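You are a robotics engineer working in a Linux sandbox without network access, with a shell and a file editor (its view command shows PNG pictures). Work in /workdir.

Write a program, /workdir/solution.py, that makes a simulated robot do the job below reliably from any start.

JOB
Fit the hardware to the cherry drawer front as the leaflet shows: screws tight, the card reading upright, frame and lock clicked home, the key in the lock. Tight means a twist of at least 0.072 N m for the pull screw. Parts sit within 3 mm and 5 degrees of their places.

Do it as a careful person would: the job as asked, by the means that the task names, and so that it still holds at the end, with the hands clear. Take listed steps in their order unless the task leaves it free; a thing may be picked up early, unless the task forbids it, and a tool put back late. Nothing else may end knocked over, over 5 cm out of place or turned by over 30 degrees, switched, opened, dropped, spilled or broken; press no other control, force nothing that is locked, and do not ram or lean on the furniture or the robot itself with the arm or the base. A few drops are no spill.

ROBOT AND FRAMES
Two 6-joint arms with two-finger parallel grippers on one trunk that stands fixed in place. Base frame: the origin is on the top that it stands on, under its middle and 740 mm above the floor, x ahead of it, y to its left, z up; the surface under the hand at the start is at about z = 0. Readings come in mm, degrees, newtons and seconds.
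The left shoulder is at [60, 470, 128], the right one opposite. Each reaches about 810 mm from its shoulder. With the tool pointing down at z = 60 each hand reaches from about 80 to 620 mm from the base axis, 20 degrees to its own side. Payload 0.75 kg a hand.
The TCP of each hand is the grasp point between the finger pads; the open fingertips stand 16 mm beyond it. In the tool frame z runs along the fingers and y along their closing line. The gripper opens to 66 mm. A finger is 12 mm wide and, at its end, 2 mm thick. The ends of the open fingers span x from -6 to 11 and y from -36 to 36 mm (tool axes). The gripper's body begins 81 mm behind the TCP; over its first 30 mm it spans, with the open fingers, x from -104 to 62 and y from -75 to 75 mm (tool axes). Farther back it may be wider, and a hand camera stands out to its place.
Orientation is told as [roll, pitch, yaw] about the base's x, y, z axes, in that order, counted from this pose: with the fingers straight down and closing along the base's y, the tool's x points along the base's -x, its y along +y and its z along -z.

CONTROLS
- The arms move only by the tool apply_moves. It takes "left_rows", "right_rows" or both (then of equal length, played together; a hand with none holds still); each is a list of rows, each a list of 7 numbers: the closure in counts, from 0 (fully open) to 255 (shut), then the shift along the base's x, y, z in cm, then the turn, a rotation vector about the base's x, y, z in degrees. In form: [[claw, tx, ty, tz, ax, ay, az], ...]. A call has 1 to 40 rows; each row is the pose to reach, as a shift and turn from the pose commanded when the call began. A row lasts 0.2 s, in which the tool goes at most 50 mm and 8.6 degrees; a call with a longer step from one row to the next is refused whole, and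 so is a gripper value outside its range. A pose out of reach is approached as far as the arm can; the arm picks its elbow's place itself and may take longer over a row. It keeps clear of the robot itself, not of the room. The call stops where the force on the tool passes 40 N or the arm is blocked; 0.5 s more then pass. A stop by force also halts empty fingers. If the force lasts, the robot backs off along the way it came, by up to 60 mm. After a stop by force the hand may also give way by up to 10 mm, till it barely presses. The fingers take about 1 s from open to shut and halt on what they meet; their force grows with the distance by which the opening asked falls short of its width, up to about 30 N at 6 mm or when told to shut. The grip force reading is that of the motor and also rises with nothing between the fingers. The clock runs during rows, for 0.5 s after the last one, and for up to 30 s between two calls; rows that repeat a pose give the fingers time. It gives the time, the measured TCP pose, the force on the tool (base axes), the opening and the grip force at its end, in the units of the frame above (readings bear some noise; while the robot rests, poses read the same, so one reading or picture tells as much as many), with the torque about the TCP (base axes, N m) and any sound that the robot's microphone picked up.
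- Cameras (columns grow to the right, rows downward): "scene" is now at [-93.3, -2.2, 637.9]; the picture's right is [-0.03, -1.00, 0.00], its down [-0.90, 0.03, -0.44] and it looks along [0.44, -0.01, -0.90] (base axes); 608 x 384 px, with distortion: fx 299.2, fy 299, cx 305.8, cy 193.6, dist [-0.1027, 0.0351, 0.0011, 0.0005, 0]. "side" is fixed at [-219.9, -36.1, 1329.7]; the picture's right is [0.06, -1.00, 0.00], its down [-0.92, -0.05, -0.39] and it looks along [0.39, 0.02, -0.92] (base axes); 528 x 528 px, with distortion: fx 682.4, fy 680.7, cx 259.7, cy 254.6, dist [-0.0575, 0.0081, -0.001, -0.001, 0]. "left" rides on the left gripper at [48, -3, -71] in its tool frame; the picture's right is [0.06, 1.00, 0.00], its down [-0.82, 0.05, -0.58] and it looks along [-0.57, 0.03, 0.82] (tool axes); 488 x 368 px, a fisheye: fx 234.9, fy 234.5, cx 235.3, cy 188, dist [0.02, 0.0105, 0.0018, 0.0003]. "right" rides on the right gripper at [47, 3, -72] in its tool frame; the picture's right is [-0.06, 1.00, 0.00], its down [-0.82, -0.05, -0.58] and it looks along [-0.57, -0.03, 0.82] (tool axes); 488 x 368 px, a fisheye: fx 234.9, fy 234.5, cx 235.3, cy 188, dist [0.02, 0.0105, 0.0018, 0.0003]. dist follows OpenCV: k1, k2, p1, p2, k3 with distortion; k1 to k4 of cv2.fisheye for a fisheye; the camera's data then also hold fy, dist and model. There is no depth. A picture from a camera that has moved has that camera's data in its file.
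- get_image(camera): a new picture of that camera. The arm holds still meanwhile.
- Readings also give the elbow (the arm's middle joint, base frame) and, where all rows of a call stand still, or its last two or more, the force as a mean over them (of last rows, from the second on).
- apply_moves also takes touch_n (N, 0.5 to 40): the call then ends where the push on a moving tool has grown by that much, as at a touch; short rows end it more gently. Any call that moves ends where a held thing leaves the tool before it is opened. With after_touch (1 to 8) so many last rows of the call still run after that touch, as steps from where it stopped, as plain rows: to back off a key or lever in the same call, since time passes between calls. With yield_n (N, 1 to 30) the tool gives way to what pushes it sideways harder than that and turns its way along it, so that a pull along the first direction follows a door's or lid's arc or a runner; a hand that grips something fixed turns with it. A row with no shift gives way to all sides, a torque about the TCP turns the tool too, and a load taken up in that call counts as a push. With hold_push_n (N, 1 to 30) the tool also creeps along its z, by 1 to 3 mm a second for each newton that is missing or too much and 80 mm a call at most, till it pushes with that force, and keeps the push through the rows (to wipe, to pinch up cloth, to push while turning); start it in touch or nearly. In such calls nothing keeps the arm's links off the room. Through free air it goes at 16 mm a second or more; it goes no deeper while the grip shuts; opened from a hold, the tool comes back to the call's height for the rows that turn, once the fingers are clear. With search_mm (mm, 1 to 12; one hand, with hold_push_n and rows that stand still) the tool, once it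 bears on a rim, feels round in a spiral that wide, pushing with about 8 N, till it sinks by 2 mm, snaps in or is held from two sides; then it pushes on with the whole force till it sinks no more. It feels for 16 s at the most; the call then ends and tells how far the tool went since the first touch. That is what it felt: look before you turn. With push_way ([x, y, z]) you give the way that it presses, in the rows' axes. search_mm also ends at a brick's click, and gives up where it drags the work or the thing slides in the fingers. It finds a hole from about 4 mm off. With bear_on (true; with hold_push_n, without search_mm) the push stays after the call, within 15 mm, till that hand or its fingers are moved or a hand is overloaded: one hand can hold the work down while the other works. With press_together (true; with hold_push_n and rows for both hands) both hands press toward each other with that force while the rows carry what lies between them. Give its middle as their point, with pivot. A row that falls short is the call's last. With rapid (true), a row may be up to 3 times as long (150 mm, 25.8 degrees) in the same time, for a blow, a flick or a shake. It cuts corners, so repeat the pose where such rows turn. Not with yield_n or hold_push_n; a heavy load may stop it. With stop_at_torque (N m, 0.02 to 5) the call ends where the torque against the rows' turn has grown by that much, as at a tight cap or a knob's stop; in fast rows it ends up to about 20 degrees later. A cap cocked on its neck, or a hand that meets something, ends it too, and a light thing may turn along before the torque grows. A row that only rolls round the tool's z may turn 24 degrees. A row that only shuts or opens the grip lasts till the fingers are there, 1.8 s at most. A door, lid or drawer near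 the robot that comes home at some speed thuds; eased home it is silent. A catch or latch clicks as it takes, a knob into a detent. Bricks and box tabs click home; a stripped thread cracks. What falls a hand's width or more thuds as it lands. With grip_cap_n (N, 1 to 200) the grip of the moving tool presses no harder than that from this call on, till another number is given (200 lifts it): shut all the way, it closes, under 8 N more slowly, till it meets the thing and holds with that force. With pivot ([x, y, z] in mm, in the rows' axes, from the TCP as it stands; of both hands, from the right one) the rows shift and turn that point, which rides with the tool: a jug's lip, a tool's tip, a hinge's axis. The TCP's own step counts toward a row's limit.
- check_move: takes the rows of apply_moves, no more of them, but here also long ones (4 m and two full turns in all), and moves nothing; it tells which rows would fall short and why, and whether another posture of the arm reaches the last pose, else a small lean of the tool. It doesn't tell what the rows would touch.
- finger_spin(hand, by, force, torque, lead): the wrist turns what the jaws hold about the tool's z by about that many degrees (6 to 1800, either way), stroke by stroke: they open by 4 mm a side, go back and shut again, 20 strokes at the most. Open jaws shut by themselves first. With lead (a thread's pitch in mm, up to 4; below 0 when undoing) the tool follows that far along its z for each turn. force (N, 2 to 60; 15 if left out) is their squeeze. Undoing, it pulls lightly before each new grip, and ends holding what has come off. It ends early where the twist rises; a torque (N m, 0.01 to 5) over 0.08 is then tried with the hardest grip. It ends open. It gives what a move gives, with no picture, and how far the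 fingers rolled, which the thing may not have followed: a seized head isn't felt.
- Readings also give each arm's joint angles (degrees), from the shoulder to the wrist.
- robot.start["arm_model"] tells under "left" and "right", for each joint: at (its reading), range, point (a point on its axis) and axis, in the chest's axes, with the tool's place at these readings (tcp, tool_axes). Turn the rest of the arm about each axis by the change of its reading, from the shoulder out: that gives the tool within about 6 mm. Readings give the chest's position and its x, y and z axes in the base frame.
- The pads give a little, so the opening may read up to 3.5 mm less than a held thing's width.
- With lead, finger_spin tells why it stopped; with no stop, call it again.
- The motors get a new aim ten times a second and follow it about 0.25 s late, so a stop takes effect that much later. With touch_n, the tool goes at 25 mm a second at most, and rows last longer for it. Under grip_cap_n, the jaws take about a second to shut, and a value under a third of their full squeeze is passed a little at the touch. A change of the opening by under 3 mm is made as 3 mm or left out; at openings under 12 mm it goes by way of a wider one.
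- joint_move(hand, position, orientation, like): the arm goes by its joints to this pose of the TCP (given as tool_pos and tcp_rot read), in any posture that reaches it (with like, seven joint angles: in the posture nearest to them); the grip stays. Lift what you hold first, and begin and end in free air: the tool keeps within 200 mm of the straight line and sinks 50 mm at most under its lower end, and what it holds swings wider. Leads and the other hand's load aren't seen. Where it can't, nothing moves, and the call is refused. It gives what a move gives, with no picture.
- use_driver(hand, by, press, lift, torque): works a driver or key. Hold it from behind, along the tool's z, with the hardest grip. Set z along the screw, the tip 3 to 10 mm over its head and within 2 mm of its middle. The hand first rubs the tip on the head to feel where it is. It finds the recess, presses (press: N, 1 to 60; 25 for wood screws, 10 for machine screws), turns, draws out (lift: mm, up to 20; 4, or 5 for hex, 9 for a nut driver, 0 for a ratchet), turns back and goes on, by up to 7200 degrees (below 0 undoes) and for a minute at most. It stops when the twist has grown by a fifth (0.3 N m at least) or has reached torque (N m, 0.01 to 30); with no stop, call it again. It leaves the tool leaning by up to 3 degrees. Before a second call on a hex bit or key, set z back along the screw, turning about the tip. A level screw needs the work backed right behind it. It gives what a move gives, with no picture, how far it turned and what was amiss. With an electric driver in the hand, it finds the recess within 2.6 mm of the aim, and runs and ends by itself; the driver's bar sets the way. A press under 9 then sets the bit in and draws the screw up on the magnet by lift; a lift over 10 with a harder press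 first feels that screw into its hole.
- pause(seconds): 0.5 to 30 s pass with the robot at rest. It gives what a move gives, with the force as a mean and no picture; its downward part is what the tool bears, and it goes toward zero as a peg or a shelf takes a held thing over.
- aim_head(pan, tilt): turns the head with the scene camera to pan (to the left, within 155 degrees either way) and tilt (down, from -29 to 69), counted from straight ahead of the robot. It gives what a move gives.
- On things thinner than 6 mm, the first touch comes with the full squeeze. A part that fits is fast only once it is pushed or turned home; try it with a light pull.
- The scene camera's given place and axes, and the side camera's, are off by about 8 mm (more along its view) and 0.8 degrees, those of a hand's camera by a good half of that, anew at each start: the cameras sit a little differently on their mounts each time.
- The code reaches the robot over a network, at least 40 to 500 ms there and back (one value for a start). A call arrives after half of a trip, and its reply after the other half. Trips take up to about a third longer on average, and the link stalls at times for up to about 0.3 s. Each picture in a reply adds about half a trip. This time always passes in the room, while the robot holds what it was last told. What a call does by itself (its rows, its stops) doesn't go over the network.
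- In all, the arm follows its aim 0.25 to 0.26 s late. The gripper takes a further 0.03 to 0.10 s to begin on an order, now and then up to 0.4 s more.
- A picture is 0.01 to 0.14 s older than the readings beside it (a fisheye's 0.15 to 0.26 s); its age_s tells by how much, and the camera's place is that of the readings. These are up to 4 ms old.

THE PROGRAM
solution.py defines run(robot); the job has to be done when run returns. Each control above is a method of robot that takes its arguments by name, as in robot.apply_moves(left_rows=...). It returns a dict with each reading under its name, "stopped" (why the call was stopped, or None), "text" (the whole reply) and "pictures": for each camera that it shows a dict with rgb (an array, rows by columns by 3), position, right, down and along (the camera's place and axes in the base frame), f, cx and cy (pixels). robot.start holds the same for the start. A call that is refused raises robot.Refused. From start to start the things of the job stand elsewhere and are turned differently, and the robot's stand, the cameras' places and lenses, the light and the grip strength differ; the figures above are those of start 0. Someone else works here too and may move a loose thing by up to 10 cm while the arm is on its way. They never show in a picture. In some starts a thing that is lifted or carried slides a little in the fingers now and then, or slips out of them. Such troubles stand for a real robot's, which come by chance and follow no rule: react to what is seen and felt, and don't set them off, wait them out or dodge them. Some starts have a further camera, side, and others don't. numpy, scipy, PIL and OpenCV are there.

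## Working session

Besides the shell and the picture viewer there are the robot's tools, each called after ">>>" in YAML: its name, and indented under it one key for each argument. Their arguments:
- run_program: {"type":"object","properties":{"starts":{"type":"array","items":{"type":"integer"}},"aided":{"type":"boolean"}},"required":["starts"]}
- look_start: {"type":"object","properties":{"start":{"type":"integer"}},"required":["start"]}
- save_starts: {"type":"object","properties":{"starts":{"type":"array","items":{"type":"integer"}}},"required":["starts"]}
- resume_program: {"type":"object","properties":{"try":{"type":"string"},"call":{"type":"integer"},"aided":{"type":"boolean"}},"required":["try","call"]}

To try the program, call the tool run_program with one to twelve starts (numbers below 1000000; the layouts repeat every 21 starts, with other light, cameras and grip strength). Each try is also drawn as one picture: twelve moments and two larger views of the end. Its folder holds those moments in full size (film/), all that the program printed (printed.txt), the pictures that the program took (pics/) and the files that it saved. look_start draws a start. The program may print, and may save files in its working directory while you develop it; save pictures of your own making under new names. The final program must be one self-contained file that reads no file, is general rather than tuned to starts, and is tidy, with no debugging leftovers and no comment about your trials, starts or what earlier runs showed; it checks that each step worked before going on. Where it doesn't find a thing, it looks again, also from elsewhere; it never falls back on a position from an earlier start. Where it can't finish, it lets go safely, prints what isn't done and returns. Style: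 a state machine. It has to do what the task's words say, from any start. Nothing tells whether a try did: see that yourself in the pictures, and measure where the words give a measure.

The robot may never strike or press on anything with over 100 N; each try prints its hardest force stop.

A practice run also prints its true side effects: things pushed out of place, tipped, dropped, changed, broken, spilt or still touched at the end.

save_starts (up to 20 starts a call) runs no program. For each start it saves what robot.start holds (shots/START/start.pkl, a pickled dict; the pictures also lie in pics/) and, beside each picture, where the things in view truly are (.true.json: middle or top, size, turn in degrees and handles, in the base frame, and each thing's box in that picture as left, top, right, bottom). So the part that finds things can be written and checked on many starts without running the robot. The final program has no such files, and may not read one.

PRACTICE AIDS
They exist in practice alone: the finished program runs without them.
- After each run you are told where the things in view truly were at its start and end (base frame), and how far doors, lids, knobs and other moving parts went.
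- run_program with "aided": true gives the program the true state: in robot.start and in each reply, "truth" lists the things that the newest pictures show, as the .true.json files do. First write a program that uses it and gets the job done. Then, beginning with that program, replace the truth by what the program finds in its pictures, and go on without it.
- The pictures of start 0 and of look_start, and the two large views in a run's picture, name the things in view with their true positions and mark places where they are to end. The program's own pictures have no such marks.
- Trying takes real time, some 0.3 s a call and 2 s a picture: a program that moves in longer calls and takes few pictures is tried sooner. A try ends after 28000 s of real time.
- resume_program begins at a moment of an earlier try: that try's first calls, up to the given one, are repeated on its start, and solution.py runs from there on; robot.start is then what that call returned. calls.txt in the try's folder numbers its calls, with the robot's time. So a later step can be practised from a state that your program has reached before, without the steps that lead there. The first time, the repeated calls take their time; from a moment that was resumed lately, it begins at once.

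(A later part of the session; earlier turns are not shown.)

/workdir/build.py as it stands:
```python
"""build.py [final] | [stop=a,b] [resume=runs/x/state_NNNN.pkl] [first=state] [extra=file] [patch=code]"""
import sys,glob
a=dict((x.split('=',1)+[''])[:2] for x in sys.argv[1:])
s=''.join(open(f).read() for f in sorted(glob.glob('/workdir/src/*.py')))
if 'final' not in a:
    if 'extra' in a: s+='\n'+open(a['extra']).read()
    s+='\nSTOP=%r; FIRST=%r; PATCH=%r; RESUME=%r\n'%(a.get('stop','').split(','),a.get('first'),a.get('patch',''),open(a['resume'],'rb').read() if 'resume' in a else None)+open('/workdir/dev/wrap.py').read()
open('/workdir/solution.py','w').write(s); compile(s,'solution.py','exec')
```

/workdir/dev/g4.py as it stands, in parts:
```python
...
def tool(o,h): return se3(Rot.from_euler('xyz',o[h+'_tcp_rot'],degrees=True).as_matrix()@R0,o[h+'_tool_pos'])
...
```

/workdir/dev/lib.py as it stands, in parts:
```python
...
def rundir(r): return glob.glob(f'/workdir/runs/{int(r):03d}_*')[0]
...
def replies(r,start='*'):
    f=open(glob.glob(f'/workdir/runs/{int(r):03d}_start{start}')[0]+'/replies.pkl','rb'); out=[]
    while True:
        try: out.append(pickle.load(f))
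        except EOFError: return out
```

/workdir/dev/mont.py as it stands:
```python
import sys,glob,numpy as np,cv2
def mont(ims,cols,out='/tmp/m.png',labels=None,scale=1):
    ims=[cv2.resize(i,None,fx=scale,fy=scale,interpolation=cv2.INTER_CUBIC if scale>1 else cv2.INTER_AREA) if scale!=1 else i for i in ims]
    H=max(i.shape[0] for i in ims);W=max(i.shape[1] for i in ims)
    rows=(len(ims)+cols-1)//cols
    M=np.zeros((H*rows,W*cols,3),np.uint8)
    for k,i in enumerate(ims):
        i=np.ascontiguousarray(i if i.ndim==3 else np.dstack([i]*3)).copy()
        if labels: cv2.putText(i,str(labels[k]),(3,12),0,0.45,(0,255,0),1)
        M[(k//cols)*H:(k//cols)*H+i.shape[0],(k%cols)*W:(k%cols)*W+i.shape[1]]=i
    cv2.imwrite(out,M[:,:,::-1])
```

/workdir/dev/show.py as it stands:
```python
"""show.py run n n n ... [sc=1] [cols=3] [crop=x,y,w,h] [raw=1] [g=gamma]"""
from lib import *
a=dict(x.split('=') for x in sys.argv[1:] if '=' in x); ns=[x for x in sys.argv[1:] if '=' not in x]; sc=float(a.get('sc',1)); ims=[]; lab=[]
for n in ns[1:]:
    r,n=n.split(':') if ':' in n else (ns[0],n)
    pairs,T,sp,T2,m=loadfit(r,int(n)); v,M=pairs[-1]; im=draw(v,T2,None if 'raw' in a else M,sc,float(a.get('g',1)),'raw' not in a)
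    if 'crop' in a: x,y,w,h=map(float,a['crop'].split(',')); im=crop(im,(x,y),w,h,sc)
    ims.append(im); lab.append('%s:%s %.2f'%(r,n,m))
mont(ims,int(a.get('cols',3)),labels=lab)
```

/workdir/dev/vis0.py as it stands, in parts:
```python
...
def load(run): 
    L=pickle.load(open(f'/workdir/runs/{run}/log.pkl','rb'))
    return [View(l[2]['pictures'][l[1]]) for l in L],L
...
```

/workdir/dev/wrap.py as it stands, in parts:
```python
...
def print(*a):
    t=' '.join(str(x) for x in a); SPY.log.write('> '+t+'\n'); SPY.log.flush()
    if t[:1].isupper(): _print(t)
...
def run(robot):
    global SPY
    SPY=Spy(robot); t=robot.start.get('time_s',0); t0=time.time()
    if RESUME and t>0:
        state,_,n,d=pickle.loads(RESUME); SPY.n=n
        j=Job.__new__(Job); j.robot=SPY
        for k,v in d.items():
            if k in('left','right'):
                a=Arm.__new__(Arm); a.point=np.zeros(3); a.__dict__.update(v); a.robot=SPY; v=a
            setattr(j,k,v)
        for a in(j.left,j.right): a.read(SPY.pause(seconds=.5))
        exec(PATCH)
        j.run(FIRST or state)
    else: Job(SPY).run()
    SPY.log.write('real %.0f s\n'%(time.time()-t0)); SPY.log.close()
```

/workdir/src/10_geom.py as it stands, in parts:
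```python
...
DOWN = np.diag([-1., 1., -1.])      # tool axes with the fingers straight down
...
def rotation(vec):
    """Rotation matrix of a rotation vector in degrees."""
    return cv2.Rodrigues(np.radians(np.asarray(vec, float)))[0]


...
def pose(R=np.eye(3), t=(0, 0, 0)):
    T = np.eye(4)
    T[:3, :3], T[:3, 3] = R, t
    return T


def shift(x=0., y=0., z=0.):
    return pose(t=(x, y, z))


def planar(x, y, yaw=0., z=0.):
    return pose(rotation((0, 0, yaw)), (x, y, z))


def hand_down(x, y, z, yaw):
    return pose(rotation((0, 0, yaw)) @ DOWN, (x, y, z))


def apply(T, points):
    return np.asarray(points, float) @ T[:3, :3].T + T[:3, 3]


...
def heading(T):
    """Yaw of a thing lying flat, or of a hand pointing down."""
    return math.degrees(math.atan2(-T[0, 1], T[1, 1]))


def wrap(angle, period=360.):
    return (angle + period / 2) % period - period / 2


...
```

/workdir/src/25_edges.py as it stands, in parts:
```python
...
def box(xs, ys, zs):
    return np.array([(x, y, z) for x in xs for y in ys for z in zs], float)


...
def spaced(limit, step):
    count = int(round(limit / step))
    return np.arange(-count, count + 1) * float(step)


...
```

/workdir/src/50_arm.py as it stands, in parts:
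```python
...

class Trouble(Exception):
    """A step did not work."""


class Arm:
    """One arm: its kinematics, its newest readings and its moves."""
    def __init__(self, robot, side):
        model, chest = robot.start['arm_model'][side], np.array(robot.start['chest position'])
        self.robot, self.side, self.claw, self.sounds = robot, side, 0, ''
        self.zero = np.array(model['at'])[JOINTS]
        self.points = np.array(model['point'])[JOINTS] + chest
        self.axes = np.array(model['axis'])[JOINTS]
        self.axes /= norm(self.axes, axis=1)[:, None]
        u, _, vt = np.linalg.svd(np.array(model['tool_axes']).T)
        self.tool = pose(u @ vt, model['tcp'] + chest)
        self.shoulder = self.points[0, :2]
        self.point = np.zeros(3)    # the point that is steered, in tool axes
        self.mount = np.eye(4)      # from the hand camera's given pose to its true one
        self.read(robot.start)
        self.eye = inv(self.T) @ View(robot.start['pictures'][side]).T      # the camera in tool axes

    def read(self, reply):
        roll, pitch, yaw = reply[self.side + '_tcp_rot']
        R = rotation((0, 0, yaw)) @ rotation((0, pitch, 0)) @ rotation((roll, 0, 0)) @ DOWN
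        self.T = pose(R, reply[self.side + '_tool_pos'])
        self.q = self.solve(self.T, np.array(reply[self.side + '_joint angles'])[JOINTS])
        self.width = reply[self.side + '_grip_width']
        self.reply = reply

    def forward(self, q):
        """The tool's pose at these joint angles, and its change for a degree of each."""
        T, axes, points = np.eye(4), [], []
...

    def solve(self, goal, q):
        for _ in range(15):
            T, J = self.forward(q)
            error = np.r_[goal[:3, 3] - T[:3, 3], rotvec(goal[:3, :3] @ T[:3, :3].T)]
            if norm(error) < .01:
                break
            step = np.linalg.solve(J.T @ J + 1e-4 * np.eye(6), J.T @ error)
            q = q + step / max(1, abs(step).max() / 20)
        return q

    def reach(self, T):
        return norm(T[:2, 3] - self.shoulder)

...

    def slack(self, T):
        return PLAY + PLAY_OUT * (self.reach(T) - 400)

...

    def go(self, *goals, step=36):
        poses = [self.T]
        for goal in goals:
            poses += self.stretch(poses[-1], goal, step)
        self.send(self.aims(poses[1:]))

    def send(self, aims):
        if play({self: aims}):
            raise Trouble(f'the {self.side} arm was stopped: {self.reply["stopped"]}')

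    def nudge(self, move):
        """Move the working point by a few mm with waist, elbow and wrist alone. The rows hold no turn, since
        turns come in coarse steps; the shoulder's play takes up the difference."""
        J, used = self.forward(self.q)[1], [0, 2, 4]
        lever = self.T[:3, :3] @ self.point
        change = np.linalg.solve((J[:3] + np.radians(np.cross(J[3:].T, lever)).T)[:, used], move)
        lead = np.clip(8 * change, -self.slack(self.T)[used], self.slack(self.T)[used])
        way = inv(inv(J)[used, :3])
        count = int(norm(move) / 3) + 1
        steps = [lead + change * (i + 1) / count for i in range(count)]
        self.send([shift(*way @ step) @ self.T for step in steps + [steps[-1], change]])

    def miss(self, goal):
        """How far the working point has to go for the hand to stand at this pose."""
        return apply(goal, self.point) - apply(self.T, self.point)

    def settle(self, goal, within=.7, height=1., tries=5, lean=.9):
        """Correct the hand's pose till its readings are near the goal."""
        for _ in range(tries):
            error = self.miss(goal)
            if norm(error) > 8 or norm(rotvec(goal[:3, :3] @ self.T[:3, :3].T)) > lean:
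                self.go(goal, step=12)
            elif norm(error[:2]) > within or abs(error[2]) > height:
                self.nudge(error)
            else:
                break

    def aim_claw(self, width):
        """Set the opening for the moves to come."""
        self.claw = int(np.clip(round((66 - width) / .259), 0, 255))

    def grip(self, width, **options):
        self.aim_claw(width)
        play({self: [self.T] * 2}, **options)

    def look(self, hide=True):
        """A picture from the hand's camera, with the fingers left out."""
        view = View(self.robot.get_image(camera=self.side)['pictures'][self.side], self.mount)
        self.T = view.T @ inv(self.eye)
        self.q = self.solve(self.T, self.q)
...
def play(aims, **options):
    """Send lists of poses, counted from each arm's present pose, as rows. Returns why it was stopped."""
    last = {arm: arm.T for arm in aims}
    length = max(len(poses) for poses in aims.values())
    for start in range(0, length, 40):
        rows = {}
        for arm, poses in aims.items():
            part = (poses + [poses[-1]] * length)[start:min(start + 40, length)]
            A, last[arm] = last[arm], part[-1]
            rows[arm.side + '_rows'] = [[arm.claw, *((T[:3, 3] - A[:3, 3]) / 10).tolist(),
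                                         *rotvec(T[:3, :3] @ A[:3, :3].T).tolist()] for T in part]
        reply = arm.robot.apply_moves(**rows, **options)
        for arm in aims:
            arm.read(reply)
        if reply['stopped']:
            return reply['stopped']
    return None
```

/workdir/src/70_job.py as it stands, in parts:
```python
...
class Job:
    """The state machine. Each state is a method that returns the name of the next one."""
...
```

```bash
cd /workdir; cp -r src /tmp/src_old; python3 - <<'E'
s=open('src/50_arm.py').read()
a=s.index("PLAY = "); b=s.index("\n\nclass Trouble")
s=s[:a]+'''STIFFNESS = np.array([1.9, 2.6, 4.3, .6, 1.6, .3])      # N m for each degree by which a joint trails its aim
PLAY = np.array([.14, .9, .42, .17, .23, .14])          # degrees by which friction lets it trail
PLAY_OUT = np.array([0, .002, .0003, 0, 0, 0])          # how that grows for each mm of reach beyond 400
DROOP = np.array([0, -.003, 0, 0, 0, 0])                # degrees that the arm's own weight takes, for each mm
WRIST = (0, 0, -200)                                    # the wrist's centre in tool axes
'''+s[b:]
s=s.replace("""        self.mount = np.eye(4)  ""","""        self.load = 0.              # newtons that the hand carries
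        self.mount = np.eye(4)  """)
s=s.replace("""        self.width = reply[self.side + '_grip_width']
        self.reply = reply
""","""        self.width = reply[self.side + '_grip_width']
        self.reply = reply
        force = reply.get(self.side + '_mean force', reply[self.side + '_contact_force'])
        self.aim = self.q + self.droop(self.T) - self.give(self.q, WRIST, force, reply[self.side + '_moment'])
""")
s=s.replace('''    def solve(self, goal, q):''','''    def rates(self, q, point):
        """How a point of the tool shifts, and how the tool turns, for a degree of each joint."""
        T, J = self.forward(q)
        return J[:3] + np.radians(np.cross(J[3:].T, T[:3, :3] @ point)).T, J[3:]

    def give(self, q, point, force, moment=(0, 0, 0)):
        """By how many degrees the joints give under a force at a point of the tool."""
        shifts, turns = self.rates(q, point)
        return (np.degrees(shifts.T @ force) / 1000 + turns.T @ moment) / STIFFNESS

    def solve(self, goal, q):''')
a=s.index("    def slack(self, T):"); b=s.index("    def go(self")
s=s[:a]+'''    def droop(self, T):
        return DROOP * self.reach(T)

    def band(self, q, T):
        """The middle and half the width of the range in which aims, counted from q, leave the joints at rest."""
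        sag = self.give(q, WRIST, (0, 0, -self.load - .5))
        return self.droop(T) - sag, PLAY + PLAY_OUT * (self.reach(T) - 400) + abs(sag) / 5

    def aims(self, poses):
        """What to command so that the tool follows these poses: each joint is led by its friction's
        share, and eased back at the end so that it stays put."""
        q, lead, aims = self.q, np.zeros(6), []
        for T in poses:
            ahead = self.solve(T, q)
            middle, half = self.band(ahead, T)
            q, lead = ahead, np.clip(lead + 8 * (ahead - q), -.8 * half, .8 * half)
            aims.append(self.forward(q + middle + lead)[0])
        return aims + [aims[-1], self.forward(q + middle)[0]]

'''+s[b:]
a=s.index("    def nudge(self, move):"); b=s.index("    def miss(self, goal):")
s=s[:a]+'''    def nudge(self, move):
        """Move the working point straight by a few mm. Rows that turn are followed coarsely, so these only
        shift: each is the shift that, by the joints' play, brings the point nearest to its way."""
        middle, half = self.band(self.q, self.T)
        rates, way = self.rates(self.q, self.point)[0], inv(self.forward(self.q)[1])[:, :3]
        q, aim = self.q, self.aim - middle

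        def eased():
            return np.linalg.lstsq(way / half[:, None], (q - aim) / half, rcond=None)[0]

        count = int(norm(move) / 3) + 1
        rows = [eased()]
        for f in [min(1, .3 / max(norm(move), .01))] * (norm(move) > 1.5) + [(i + 1) / count for i in range(count)]:
            row = rows[-1]
            for size in (10, 1):
                tries = row + SHIFTS * size
                strain = aim + tries @ way.T - q
                turns = strain - np.clip(strain, -half, half)
                cost = (np.square((q + turns - self.q) @ rates.T - f * np.asarray(move)).sum(1)
                        + np.square(turns[:, 1]) + .02 * np.square(strain / half).sum(1))
                row = tries[cost.argmin()]
            q = q + turns[cost.argmin()]
            rows.append(row)
        rows = rows[1:] + [rows[-1], eased(), eased()]
        expected = self.aim + way @ rows[-1]
        self.plan = (q - self.q, aim + way @ rows[-3] - q, half)
        self.send([shift(*row) @ self.forward(self.aim)[0] for row in rows])
        self.aim = (self.aim + expected) / 2

    def push(self, force, depth=0., rows=5, hold=2):
        """Press the working point straight down with this force, and follow it by up to this depth."""
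        goal = shift(z=-depth) @ self.T
        q = self.solve(goal, self.q)
        middle, half = self.band(q, goal)
        strain = self.give(q, self.point, (0, 0, -force))
        aim = q + middle + strain + np.clip(4 * (strain + q - self.q), -half, half) * (force > 0)
        self.send([self.forward(self.aim + (aim - self.aim) * min(1, (i + 1) / rows))[0] for i in range(rows + hold)])

'''+s[b:]
s=s.replace("play({self: [self.T] * 2}, **options)","play({self: [self.forward(self.aim)[0]] * 2}, **options)")
s=s.replace("""counted from each arm's present pose, as rows. Returns why it was stopped.\"\"\"
    last = {arm: arm.T for arm in aims}""","""counted from each arm's present aim, as rows. Returns why it was stopped.\"\"\"
    last = {arm: arm.forward(arm.aim)[0] for arm in aims}""")
s=s.replace("WRIST = (0, 0, -200) ","SHIFTS = box(*[spaced(.8, .1)] * 3)\nWRIST = (0, 0, -200) ")
open('src/50_arm.py','w').write(s)
s=open('dev/wrap.py').read()
s=s.replace("a.point=np.zeros(3); a.__dict__","a.point=np.zeros(3); a.load=0.; a.__dict__")
open('dev/wrap.py','w').write(s)
E
cat > /tmp/x.py <<'E'
def _over(self,T,p,yaw): return T@planar(p[0],p[1],yaw,p[2])@inv(self.held)
def _ident(self):
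    rng=np.random.default_rng(2); rec=[]; F=self.places['front']; self.right.load=4; self.right.point=self.held[:3,3].copy(); gos=[]
    def go(arm,g):
        q0=arm.q.copy(); T0=arm.T.copy(); arm.go(g,step=30); gos.append((arm.side,T0,g,q0,arm.solve(g,arm.q),arm.q.copy(),arm.miss(g))); print('go miss',arm.miss(g),arm.q-arm.solve(g,arm.q))
    for arm,place in ((self.right,self.over(self.places['screws'],(0,20,70),-90)),(self.right,self.over(F,(-60,-58,50),90)),(self.right,self.over(F,(60,-58,50),90)),(self.left,F@hand_down(115,32,80,0)),(self.left,self.places['board']@hand_down(0,0,80,0))):
        if arm is self.left: self.right.go(hand_down(300,-220,280,heading(self.right.T)))
        go(arm,shift(z=50)@place); go(arm,place); go(arm,shift(10,-5,15)@place); go(arm,place); tot=np.zeros(3)
        for i in range(16):
            d=rng.normal(0,1,3)*(.7,.7,1.5)*rng.choice([.6,1.5,2.5])-tot*.3
            if i in(14,15): d=np.array([0,0,(8,-8)[i-14]])
            p=apply(arm.T,arm.point); q=arm.q.copy(); arm.nudge(d); got=apply(arm.T,arm.point)-p; tot+=got
            rec.append((arm.side,d,got,arm.plan,arm.q-q,arm.rates(q,arm.point)[0])); print('nudge',d,got-d)
        go(arm,shift(z=60)@place)
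    pickle.dump((rec,gos),open('ident.pkl','wb'))
    return 'done'
Job.peek2=_ident; Job.over=_over
E
python3 build.py resume=runs/034_start0/state_0108.pkl extra=/tmp/x.py
```

```text
(no output)
```

>>> resume_program:
  try: "034_start0"
  call: 126
  aided: true

```text
start 0: the program crashed; ended at 201 s after 6 calls; force stops 0; side effects: hw drivers power is still touched; picture: runs/039_start0/film.png
truly, at the start (base frame, mm): cherry drawer front middle [232.0, -15.0, 10.0], turned -83.0 degrees; pull backplate middle [387.0, 289.0, 26.0], turned -88.0 degrees; drawer pull middle [503.0, 293.0, 31.0], turned -88.0 degrees; label card middle [183.0, -358.0, 31.0], turned -52.0 degrees; lock ring middle [328.0, 288.0, 26.0], turned -88.0 degrees; drawer key middle [331.0, 228.0, 25.0], turned -88.0 degrees; pull screw middle [234.0, -257.0, 32.0], turned -78.0 degrees; pull screw middle [273.0, -249.0, 32.0], turned -78.0 degrees; card frame middle [448.0, 291.0, 16.0], turned -88.0 degrees; drawer lock middle [326.0, 348.0, 16.0], turned -88.0 degrees; hardware board middle [413.0, 290.0, 14.0], turned -88.0 degrees; electric cross screwdriver middle [382.0, -285.0, 159.0], turned -99.0 degrees; way bar (green end pushed in: it drives in; red: o middle [377.0, -284.0, 108.0], slid to 5.0 (shut -5.0, open 5.0); electric cross screwdriver shaft middle [383.0, -285.0, 55.0], turned to -0.0 degrees (shut 0.0, open 360.0); screw block middle [253.0, -253.0, 15.0], turned -78.0 degrees; cross screwdriver middle [370.0, -367.0, 101.0], turned -99.0 degrees
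truly, at the end (base frame, mm): cherry drawer front middle [253.0, 3.0, 10.0], turned -5.0 degrees; pull backplate middle [251.0, -31.0, 21.0], turned -5.0 degrees; drawer pull middle [250.0, -31.0, 37.0], turned -5.0 degrees; label card middle [183.0, -358.0, 31.0], turned -52.0 degrees; lock ring middle [328.0, 288.0, 26.0], turned -88.0 degrees; drawer key middle [330.0, 228.0, 25.0], turned -88.0 degrees; pull screw middle [273.0, -249.0, 32.0], turned -78.0 degrees; card frame middle [448.0, 291.0, 16.0], turned -88.0 degrees; drawer lock middle [326.0, 348.0, 16.0], turned -88.0 degrees; electric cross screwdriver middle [272.0, -243.0, 225.0], turned -170.0 degrees; way bar (green end pushed in: it drives in; red: o middle [272.0, -237.0, 175.0], slid to 5.0 (shut -5.0, open 5.0); electric cross screwdriver shaft middle [273.0, -242.0, 121.0], turned to 0.2 degrees (shut 0.0, open 360.0); cross screwdriver middle [370.0, -367.0, 101.0], turned -99.0 degrees; screw block middle [253.0, -253.0, 15.0], turned -78.0 degrees; tool block middle [376.0, -327.0, 35.0], turned -99.0 degrees; card rest middle [183.0, -358.0, 15.0], turned -52.0 degrees
truly, parts that move: way bar (green end pushed in: it drives in; red: o slides from -5 (shut) to 5 (open) mm: 5 at the start, 5 to 5 on the way, 5 at the end; electric cross screwdriver shaft turns from 0 (shut) to 360 (open) degrees: -0 at the start, -0 to 0.2 on the way, 0.2 at the end
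Traceback (most recent call last):
  File "solution.py", line 1024, in run
    j.run(FIRST or state)
    ~~~~~^^^^^^^^^^^^^^^^
  File "solution.py", line 943, in run
    state = self.step(state)
  File "solution.py", line 1010, in _st
    return _step(j,state)
  File "solution.py", line 946, in step
    return getattr(self, state)()
           ~~~~~~~~~~~~~~~~~~~~^^
  File "solution.py", line 963, in _ident
    p=apply(arm.T,arm.point); q=arm.q.copy(); arm.nudge(d); got=apply(arm.T,arm.point)-p; tot+=got
                                              ~~~~~~~~~^^^
  File "solution.py", line 572, in nudge
    for f in [min(1, .3 / max(norm(move), .01))] * (norm(move) > 1.5) + [(i + 1) / count for i in range(count)]:
             ~~~~~~~~~~~~~~~~~~~~~~~~~~~~~~~~~~~~^~~~~~~~~~~~~~~~~~~~
TypeError: can't multiply sequence by non-int of type 'numpy.bool'
```

```bash
cd /workdir; python3 - <<'E'
s=open('src/50_arm.py').read()
s=s.replace("for f in [min(1, .3 / max(norm(move), .01))] * (norm(move) > 1.5) + [(i + 1) / count for i in range(count)]:","for f in np.r_[[.3 / norm(move)] if norm(move) > 1.5 else [], np.arange(1, count + 1) / count]:")
open('src/50_arm.py','w').write(s)
E
cat > dev/mock.py <<'E'
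"""a picture-less stand-in for the robot: joints with play, to catch slips in the arm code"""
from lib import *
class Mock:
    def __init__(s):
        s.start=pickle.load(open('/workdir/shots/0/start.pkl','rb')); s.a={h:Arm(s,h) for h in('left','right')}; s.C={h:a.forward(a.aim)[0] for h,a in s.a.items()}; s.t=0
    def apply_moves(s,**kw):
        o={'stopped':None,'text':'','time_s':s.t}
        for h,a in s.a.items():
            C0=s.C[h]; aim=a.solve(C0,a.q)
            for w in kw.get(h+'_rows',[]):
                s.C[h]=pose(rotation(w[4:])@C0[:3,:3],C0[:3,3]+10*np.array(w[1:4])); aim=a.solve(s.C[h],aim)
                m,b=a.band(a.q,a.T); a.q=np.clip(a.q,aim-m-b,aim-m+b); a.T=a.forward(a.q)[0]
            sh,tu=a.rates(a.q,WRIST); w=np.linalg.solve(np.c_[np.degrees(sh.T)/1000,tu.T],-(aim-a.q-a.droop(a.T))*STIFFNESS); R=a.T[:3,:3]@DOWN
            o.update({h+'_tool_pos':a.T[:3,3].round(1),h+'_tcp_rot':np.degrees([math.atan2(R[2,1],R[2,2]),-math.asin(R[2,0]),math.atan2(R[1,0],R[0,0])]).round(1),h+'_contact_force':w[:3],h+'_moment':w[3:],h+'_grip_width':66,h+'_joint angles':np.insert(a.q,2,0)})
        s.rows=kw; return o
if __name__=='__main__':
    m=Mock(); arm=Arm(m,'right'); arm.point=np.array([0,0,164.]); g=hand_down(270,-250,220,-80); arm.go(g); print(arm.miss(g))
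    for d in np.random.default_rng(0).normal(0,1.5,(8,3)).tolist()+[(0,0,8),(0,0,-8),(0,0,0)]:
        p=apply(arm.T,arm.point); t=time.time(); arm.nudge(d); print(np.array(d),apply(arm.T,arm.point)-p-d,len(m.rows['right_rows']),round(time.time()-t,3))
    arm.push(10,3); print(np.array(m.rows['right_rows'])[-1])
E
cd dev; python3 mock.py; cd ..; python3 build.py resume=runs/034_start0/state_0108.pkl extra=/tmp/x.py
```

```text
[ 0.18 -0.45  0.4 ]
[ 0.19 -0.2   0.96] [-0.09 -0.    0.04] 4 0.005
[ 0.16 -0.8   0.54] [-0.01 -0.28 -0.04] 4 0.005
[ 1.96  1.42 -1.06] [-0.26  0.27  0.06] 5 0.007
[-1.9  -0.93  0.06] [-0.05 -0.18 -0.26] 5 0.007
[-3.49 -0.33 -1.87] [0.14 0.12 0.17] 6 0.008
[-1.1  -0.82 -0.47] [ 0.55 -0.17  0.08] 4 0.005
[ 0.62  1.56 -0.19] [-0.05  0.2   0.29] 5 0.007
[ 2.05 -1.    0.53] [-0.35 -0.1  -0.03] 5 0.007
[0 0 8] [0.2 0.2 0.4] 7 0.01
[ 0  0 -8] [0.13 0.23 0.2 ] 7 0.01
[0 0 0] [0. 0. 0.] 4 0.005
[ 0.   -0.04 -0.04 -1.9  -2.06  1.97  0.  ]
```

```bash
cd /workdir/dev; cat > /tmp/t.py <<'E'
import sys; sys.path.insert(0,'/workdir/dev')
from mock import *
m=Mock(); arm=Arm(m,'right'); arm.point=np.array([0,0,164.]); g=hand_down(270,-250,220,-80); arm.go(g); print(arm.miss(g))
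for d in np.random.default_rng(0).normal(0,1.5,(8,3)).tolist()+[(0,0,8),(0,0,-8),(0,0,0)]:
    p=apply(m.a['right'].T,arm.point); q=m.a['right'].q.copy(); R=arm.rates(arm.q,arm.point)[0]; arm.nudge(d); print(np.array(d),'true',apply(m.a['right'].T,arm.point)-p-d,'plan',R@arm.plan[0]-d,arm.plan[0],m.a['right'].q-q-arm.plan[0])
E
python3 /tmp/t.py
```

```text
[ 0.18 -0.45  0.4 ]
[ 0.19 -0.2   0.96] true [-0.03  0.06 -0.04] plan [-0.08  0.02 -0.07] [-0.04  0.   -0.17  0.    0.18  0.  ] [-0.    0.   -0.01  0.   -0.    0.  ]
[ 0.16 -0.8   0.54] true [-0.17 -0.05 -0.03] plan [-0.1   0.08 -0.05] [-0.1  -0.09  0.    0.    0.09 -0.12] [-0.01 -0.    0.    0.    0.02  0.02]
[ 1.96  1.42 -1.06] true [-0.2  0.   0.1] plan [-0.07 -0.    0.06] [-0.07  0.    0.19  0.   -0.56 -0.08] [ 0.02  0.   -0.01  0.    0.02  0.03]
[-1.9  -0.93  0.06] true [ 0.03 -0.08 -0.26] plan [ 0.04 -0.06 -0.16] [0.12 0.   0.02 0.   0.3  0.12] [-0.    0.    0.02  0.   -0.02  0.  ]
[-3.49 -0.33 -1.87] true [0.22 0.05 0.16] plan [ 0.13 -0.05  0.03] [ 0.41 -0.05  0.4   0.    0.    0.41] [ 0.    0.   -0.02  0.    0.    0.  ]
[-1.1  -0.82 -0.47] true [0.34 0.01 0.06] plan [ 0.19 -0.15 -0.06] [ 0.   -0.12  0.22  0.   -0.    0.  ] [ 0.    0.01 -0.04  0.    0.    0.  ]
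[ 0.62  1.56 -0.19] true [-0.02  0.08  0.32] plan [ 0.06 -0.04  0.3 ] [ 0.1   0.   -0.02  0.   -0.22  0.1 ] [ 0.03  0.   -0.    0.   -0.    0.03]
[ 2.05 -1.    0.53] true [-0.17 -0.01 -0.09] plan [-0.11  0.12  0.01] [-0.38  0.   -0.1   0.    0.   -0.38] [-0.01  0.    0.02  0.    0.   -0.01]
[0 0 8] true [0.23 0.24 0.42] plan [ 0.04  0.04 -0.07] [ 0.    0.   -1.52  0.    1.57  0.  ] [ 0.    0.   -0.09  0.    0.04  0.  ]
[ 0  0 -8] true [-0.05 -0.05  0.22] plan [-0.02 -0.02  0.05] [ 0.    0.    1.52  0.   -1.54  0.  ] [ 0.    0.   -0.03  0.    0.02  0.  ]
[0 0 0] true [0. 0. 0.] plan [0. 0. 0.] [0. 0. 0. 0. 0. 0.] [0. 0. 0. 0. 0. 0.]
```

```bash
cd /workdir; sed -i 's/+ .02 \* np.square(strain/+ .006 * np.square(strain/' src/50_arm.py; python3 build.py resume=runs/034_start0/state_0108.pkl extra=/tmp/x.py
```

```text
(no output)
```

>>> resume_program:
  try: "034_start0"
  call: 126
  aided: true

```text
start 0: the program ran to its end; ended at 391 s after 110 calls; force stops 0; side effects: hw drivers power is still touched; picture: runs/040_start0/film.png
truly, at the start (base frame, mm): cherry drawer front middle [232.0, -15.0, 10.0], turned -83.0 degrees; pull backplate middle [387.0, 289.0, 26.0], turned -88.0 degrees; drawer pull middle [503.0, 293.0, 31.0], turned -88.0 degrees; label card middle [183.0, -358.0, 31.0], turned -52.0 degrees; lock ring middle [328.0, 288.0, 26.0], turned -88.0 degrees; drawer key middle [331.0, 228.0, 25.0], turned -88.0 degrees; pull screw middle [234.0, -257.0, 32.0], turned -78.0 degrees; pull screw middle [273.0, -249.0, 32.0], turned -78.0 degrees; card frame middle [448.0, 291.0, 16.0], turned -88.0 degrees; drawer lock middle [326.0, 348.0, 16.0], turned -88.0 degrees; hardware board middle [413.0, 290.0, 14.0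], turned -88.0 degrees; electric cross screwdriver middle [382.0, -285.0, 159.0], turned -99.0 degrees; way bar (green end pushed in: it drives in; red: o middle [377.0, -284.0, 108.0], slid to 5.0 (shut -5.0, open 5.0); electric cross screwdriver shaft middle [383.0, -285.0, 55.0], turned to -0.0 degrees (shut 0.0, open 360.0); screw block middle [253.0, -253.0, 15.0], turned -78.0 degrees; cross screwdriver middle [370.0, -367.0, 101.0], turned -99.0 degrees
truly, at the end (base frame, mm): cherry drawer front middle [253.0, 3.0, 10.0], turned -5.0 degrees; pull backplate middle [251.0, -31.0, 21.0], turned -5.0 degrees; drawer pull middle [250.0, -31.0, 37.0], turned -5.0 degrees; label card middle [183.0, -358.0, 31.0], turned -52.0 degrees; lock ring middle [328.0, 288.0, 26.0], turned -88.0 degrees; drawer key middle [330.0, 228.0, 25.0], turned -88.0 degrees; pull screw middle [273.0, -249.0, 32.0], turned -78.0 degrees; card frame middle [448.0, 291.0, 16.0], turned -88.0 degrees; drawer lock middle [326.0, 348.0, 16.0], turned -88.0 degrees; electric cross screwdriver middle [302.0, -220.0, 267.0], turned 87.0 degrees; way bar (green end pushed in: it drives in; red: o middle [307.0, -220.0, 217.0], slid to 5.0 (shut -5.0, open 5.0); electric cross screwdriver shaft middle [302.0, -220.0, 164.0], turned to 0.2 degrees (shut 0.0, open 360.0); hardware board middle [413.0, 290.0, 14.0], turned -88.0 degrees; cross screwdriver middle [370.0, -367.0, 101.0], turned -99.0 degrees; screw block middle [253.0, -253.0, 15.0], turned -78.0 degrees; tool block middle [376.0, -327.0, 35.0], turned -99.0 degrees
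truly, parts that move: way bar (green end pushed in: it drives in; red: o slides from -5 (shut) to 5 (open) mm: 5 at the start, 5 to 5 on the way, 5 at the end; electric cross screwdriver shaft turns from 0 (shut) to 360 (open) degrees: -0 at the start, -0 to 0.2 on the way, 0.2 at the end
```

```bash
cd /workdir/dev; cat > id12.py <<'E'
from lib import *
rec,gos=pickle.load(open(rundir(sys.argv[1])+'/ident.pkl','rb'))
np.set_printoptions(precision=2,suppress=True,linewidth=200,floatmode='fixed',sign=' ')
for s,T0,g,q0,qg,q,miss in gos: print(s,g[:3,3]-T0[:3,3],'miss',miss,'dq',qg-q0,'err',q-qg)
for k in range(0,len(rec),16):
    R=rec[k:k+16]; e=np.array([r[2]-r[1] for r in R]); print(R[0][0],'rms',np.sqrt((e**2).mean(0)),'last',e[-2:].ravel())
    P=np.array([r[3][0] for r in R]); G=np.array([r[4] for r in R])
    for j in(0,1,2,4):
        m=abs(P[:,j])>.03; d=(G-P)[m,j]*np.sign(P[m,j]); up=P[m,j]>0
        print('   ',j,'excess +',d[up].mean().round(2) if up.any() else None,'-',d[~up].mean().round(2) if (~up).any() else None,'sd',d.std().round(2) if m.any() else None,'n',m.sum(),'idle rms',np.sqrt((G[~m,j]**2).mean()).round(2) if (~m).any() else None)
E
python3 id12.py 40
```

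```text
right [-116.10   38.10   37.97] miss [ 0.40 -0.94  1.26] dq [ 16.51 -13.23   7.94   0.95   4.06  87.24] err [ 0.04  0.20  0.04  0.11 -0.10 -0.20]
right [ -0.10  -1.00 -48.73] miss [ 0.44  0.58  0.36] dq [-0.05 -0.98 10.35 -0.13 -9.51  0.01] err [-0.12  0.19 -0.12  0.09  0.21  0.02]
right [ 9.70 -4.80 15.37] miss [ 0.27 -0.33 -1.53] dq [-1.85  0.54 -3.49 -0.09  2.71 -1.93] err [ 0.25 -0.47  0.19 -0.15 -0.14  0.39]
right [ -8.60   5.20 -16.53] miss [-1.94 -1.96 -0.53] dq [ 1.72 -0.26  3.43  0.14 -2.78  1.53] err [-0.12  0.25 -0.35  0.10 -0.12  0.02]
right [-2.30 -2.00 57.27] miss [ 1.27  1.38 -0.14] dq [  0.09   0.85 -11.89  -0.04  11.49   0.17] err [ 0.02 -0.21  0.19 -0.03  0.14 -0.24]
right [-77.39 194.34 -28.73] miss [-0.17 -1.14 -3.54] dq [  27.13   24.98  -25.85   -2.56   -0.41 -230.39] err [-0.10 -0.23 -0.34  0.15  0.11  0.01]
right [ -0.19   0.24 -53.53] miss [-2.33  0.29  3.27] dq [  0.10  -1.18  12.04  -0.12 -10.39   0.25] err [-0.04  0.25  0.27 -0.31 -0.38 -0.14]
right [ 8.41 -5.36 18.27] miss [ 0.15  0.82  2.07] dq [-1.42 -0.43 -2.88  0.34  3.14 -1.39] err [ 0.06  0.35 -0.10 -0.09  0.17  0.05]
right [ -9.99   4.64 -12.93] miss [ 0.01  0.27  0.67] dq [ 1.41 -0.17  2.72  0.06 -2.93  1.48] err [-0.01  0.11 -0.03 -0.00  0.05  0.29]
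right [-2.89  0.14 57.67] miss [-0.56  1.16  0.57] dq [  0.35   1.96 -14.02  -0.01  12.25  -0.54] err [-0.02  0.02  0.08 -0.12  0.08 -0.35]
right [119.47  -5.20  -7.88] miss [ 2.90 -0.65 -0.18] dq [-14.13  11.65 -16.92   0.44   4.78 -13.81] err [ 0.50 -0.25  0.39 -0.23 -0.11  0.42]
right [  3.37  -1.00 -50.18] miss [-1.95 -0.10  5.32] dq [ -0.50  -3.30  15.29   0.28 -12.01  -0.18] err [ 0.11  0.71 -0.12 -0.40 -0.22  0.17]
right [ 8.47 -6.60 20.32] miss [ 1.95  0.09  2.03] dq [-1.45  0.21 -4.27  0.43  3.66 -1.57] err [ 0.12  0.12  0.20  0.09 -0.01  0.34]
right [ -8.73   4.50 -12.98] miss [-1.04  0.35  3.23] dq [ 1.21 -1.04  4.19 -0.11 -3.43  1.06] err [-0.20  0.81 -0.69  0.09  0.40  0.01]
right [-3.03 -0.30 62.32] miss [-1.03  1.76 -1.78] dq [  0.33   4.51 -19.84  -0.18  15.25  -0.28] err [-0.16 -0.13 -0.14 -0.07  0.25 -0.20]
left [ 130.73 -442.50 -163.53] miss [-1.17 -1.00 -3.03] dq [ 56.97  72.22 -59.29  -2.23 -13.20  53.87] err [-0.25  0.10 -0.76  0.25  0.74  0.29]
left [ -1.17  -1.00 -53.03] miss [ 2.33  0.60 -1.03] dq [ 0.25  0.29  9.62 -0.25 -9.99 -0.19] err [ 0.30 -0.14  0.05 -0.17  0.21 -0.04]
left [12.33 -4.40 13.97] miss [-0.17  0.80 -1.93] dq [-0.86  2.71 -7.61  0.18  4.76 -0.58] err [-0.11 -0.26  0.10  0.40 -0.29 -0.08]
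left [-10.17   5.80 -16.93] miss [ 3.03  2.60  6.87] dq [ 0.67 -2.31  7.45 -0.41 -4.69  0.70] err [ 0.50  1.11 -0.69 -0.22  0.43  0.27]
left [  0.23   2.10  63.37] miss [ 0.63  1.40  3.37] dq [ -0.26  -0.81 -10.66   0.32  11.33  -0.17] err [ 0.01  0.67 -0.56  0.36  0.31 -0.12]
left [ 41.57 257.60 -12.10] miss [-0.33 -0.50  4.20] dq [ -26.80  -31.45   53.01   -0.76  -21.82 -109.73] err [-0.08  0.29  0.44 -0.02 -0.65  0.59]
left [ -0.33  -0.50 -45.80] miss [-0.23  0.60 -0.10] dq [ 0.08  3.05  5.04 -0.05 -8.16 -0.41] err [ 0.02  0.08 -0.13  0.08  0.06 -0.46]
left [ 9.77 -4.40 14.90] miss [ 0.77 -0.40  1.10] dq [-0.07  0.72 -4.16 -0.05  3.44  0.34] err [ 0.02  0.05  0.16 -0.05 -0.00 -0.00]
left [ -9.23   4.60 -13.90] miss [ 0.27  0.80  2.80] dq [ 0.02 -0.85  4.14  0.02 -3.50  0.12] err [ 0.01  0.27  0.19  0.23 -0.42 -0.12]
left [  4.97   1.60  70.50] miss [-0.43 -0.20  4.90] dq [-0.42 -3.85 -9.00 -0.18 13.30 -0.41] err [ 0.01  0.68  0.03 -0.14 -0.10 -0.08]
right rms [ 0.49  0.48  0.74] last [ 0.10  0.10  0.40  0.08  0.35  0.60]
    0 excess + -0.07 - -0.01 sd 0.07 n 10 idle rms 0.05
    1 excess + None - -0.21 sd 0.0 n 1 idle rms 0.05
    2 excess + -0.1 - 0.04 sd 0.13 n 14 idle rms 0.02
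    4 excess + 0.01 - -0.05 sd 0.07 n 14 idle rms 0.02
right rms [ 0.77  0.45  0.62] last [ 0.63  1.14  1.71  0.08 -0.29 -0.00]
    0 excess + -0.06 - 0.06 sd 0.1 n 13 idle rms 0.01
    1 excess + None - None sd None n 0 idle rms 0.04
    2 excess + -0.05 - 0.1 sd 0.11 n 12 idle rms 0.03
    4 excess + 0.01 - 0.03 sd 0.08 n 13 idle rms 0.05
right rms [ 0.44  0.58  0.99] last [ 0.11 -0.21 -1.10  0.49  0.21  0.70]
    0 excess + -0.05 - 0.03 sd 0.06 n 11 idle rms 0.03
    1 excess + None - None sd None n 0 idle rms 0.07
    2 excess + -0.09 - 0.1 sd 0.13 n 15 idle rms 0.28
    4 excess + 0.05 - -0.06 sd 0.09 n 15 idle rms 0.12
left rms [ 0.69  0.55  1.12] last [ 0.10  0.30 -0.30 -0.30  0.40 -0.50]
    0 excess + -0.04 - -0.0 sd 0.07 n 13 idle rms 0.02
    1 excess + None - -0.14 sd 0.04 n 3 idle rms 0.05
    2 excess + 0.13 - 0.12 sd 0.22 n 14 idle rms 0.14
    4 excess + 0.12 - 0.04 sd 0.14 n 13 idle rms 0.11
left rms [ 0.71  0.50  1.20] last [-1.70  1.10 -3.70 -1.10  0.30  0.00]
    0 excess + -0.05 - 0.03 sd 0.05 n 10 idle rms 0.06
    1 excess + None - -0.24 sd 0.12 n 3 idle rms 0.03
    2 excess + -0.01 - -0.02 sd 0.13 n 13 idle rms 0.06
    4 excess + -0.01 - -0.06 sd 0.12 n 14 idle rms 0.04
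```

```bash
cd /workdir; sed -n '/^def _tipview/,/^def _over/p' runs/036_start0/solution.py | cut -c1-250; sed -n '/^def _peek/,/^def _tipview/p' runs/034_start0/solution.py | cut -c1-250 | head -50
```

```text
def _tipview(self,name,model,wide=False):
    arm=self.right; v=arm.look(hide=False); D,m=fit([(v,DRIVER_FACE)],arm.T@self.held,(2,2,.3,1,1,2))
    self.held=inv(arm.T)@D; arm.point=self.held[:3,3]
    for b in finger_bodies(arm.width): v.hide(arm.T,b,4)
    v.hide(D,DRIVER_BODY,0); v.hide(D,box((-5,5),(-32,0),(96,108)),1)
    B=self.locate(arm,name,model,wide,v); o=inv(B)@D
    print('tip',arm.point,'off',o[:3,3],np.degrees(o[:2,2]))
    return B
def _over(self,T,p,yaw): return T@planar(p[0],p[1],yaw,p[2])@inv(self.held)
def _peek(self):
    arm=self.right; arm.claw=0
    self.left.go(shift(z=70)@self.left.T); self.park(self.left)
    S=self.places['driver']
    arm.go(arm.vantage(apply(S,(10,0,226)),heading(S)+90,65),step=48)
    v=arm.look(); S=self.locate(arm,'driver',np.vstack([STAND,moved(DRIVER_REST,DRIVER_CAP)]),wide=True,view=v)
    D=S@DRIVER_REST
    for z in (85,40):
        arm.go(D@shift(z=z)@DRIVER_GRASP); arm.settle(D@shift(z=z)@DRIVER_GRASP,1.5,2)
        v=arm.look(); D=search([(v,DRIVER_CAP)],D,spaced(6,1),spaced(6,1),yaws=spaced(12,2),blur=1.5)
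        D,m=fit([(v,DRIVER_CAP)],D,(3,3,1,.3,.3,2))
    arm.go(D@DRIVER_GRASP); arm.settle(D@DRIVER_GRASP,1,2)
    arm.grip(0)
    v=arm.look(hide=False); D2,m=fit([(v,DRIVER_FACE)],D@shift(z=164),(2,2,1,1,1,2)) if 0 else fit([(v,DRIVER_FACE)],D,(2,2,1,1,1,2))
    v.hide(D,DRIVER_BODY); S=self.locate(arm,'driver',STAND,view=v)
    print('tip',(inv(arm.T)@D)[:3,3],(inv(arm.T)@D2)[:3,3],(inv(arm.T)@S@DRIVER_REST)[:3,3])
    self.held=inv(arm.T)@D2
    arm.go(shift(z=80)@arm.T,step=20)
    return 'peek2'
def _tipview(self,name,model,wide=False):
def _peek2(self):
    arm=self.right; B=self.places['screws']
    arm.go(self.over(B,(-45,20,88),-90),step=30)
    B=self.tipview('screws',SCREW_BLOCK,True)
    B=self.tipview('screws',SCREW_BLOCK)
    for z in (62,50):
        arm.go(self.over(B,(0,20,z),-90),step=20); arm.settle(self.over(B,(0,20,z),-90),.7,1.5)
        B=self.tipview('screws',SCREW_BLOCK)
        print('off',(inv(B)@arm.T@self.held)[:3,3])
    _say(arm,self.robot.use_driver(hand='right',by=90,press=5,lift=3))
    B=self.tipview('screws',SCREW_BLOCK)
    print('off',(inv(B)@arm.T@self.held)[:3,3])
    print([(t['name'],t['centre'],t.get('tilt')) for t in SPY.truth.values() if 'screw' in t['name']])
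    return 'done'
Job.peek=_peek; Job.peek2=_peek2; Job.tipview=_tipview; Job.over=_over

STOP=['']; FIRST='peek'; PATCH="j.fitted=['plate','pull']; j.left.claw=180"; RESUME=b'\x80\x04\x95\x8f\x1d\x00\x00\x00\x00\x00\x00(\x8c\x04seat\x94G@bI\x99\x99\x99\x99\x9aKY}\x94(\x8c\x04left\x94}\x94(\x8c\x04side\x94\x8c\x04left\x94\x8c\x04claw\x94K


# ================= dev wrapper (never in the final program)
import pickle,glob,os,traceback,time
np.set_printoptions(precision=2,suppress=True,linewidth=160)
class Spy:
    def __init__(s,r): s.r=r; s.start=r.start; s.Refused=r.Refused; s.n=0; s.t=r.start.get('time_s',0); s.truth={}; s.log=open('log.txt','w'); s.pic=None
    def __getattr__(s,k):
        f=getattr(s.r,k)
        def g(**kw):
            o=f(**kw); s.n+=1; s.t=o.get('time_s',s.t)
            for t in o.get('truth') or []:
                if isinstance(t,dict): s.truth[t['name']]=t
```

```bash
cd /workdir/dev; python3 show.py 36 2 6 26 32 sc=1.6 cols=2
```

```text
(no output)
```

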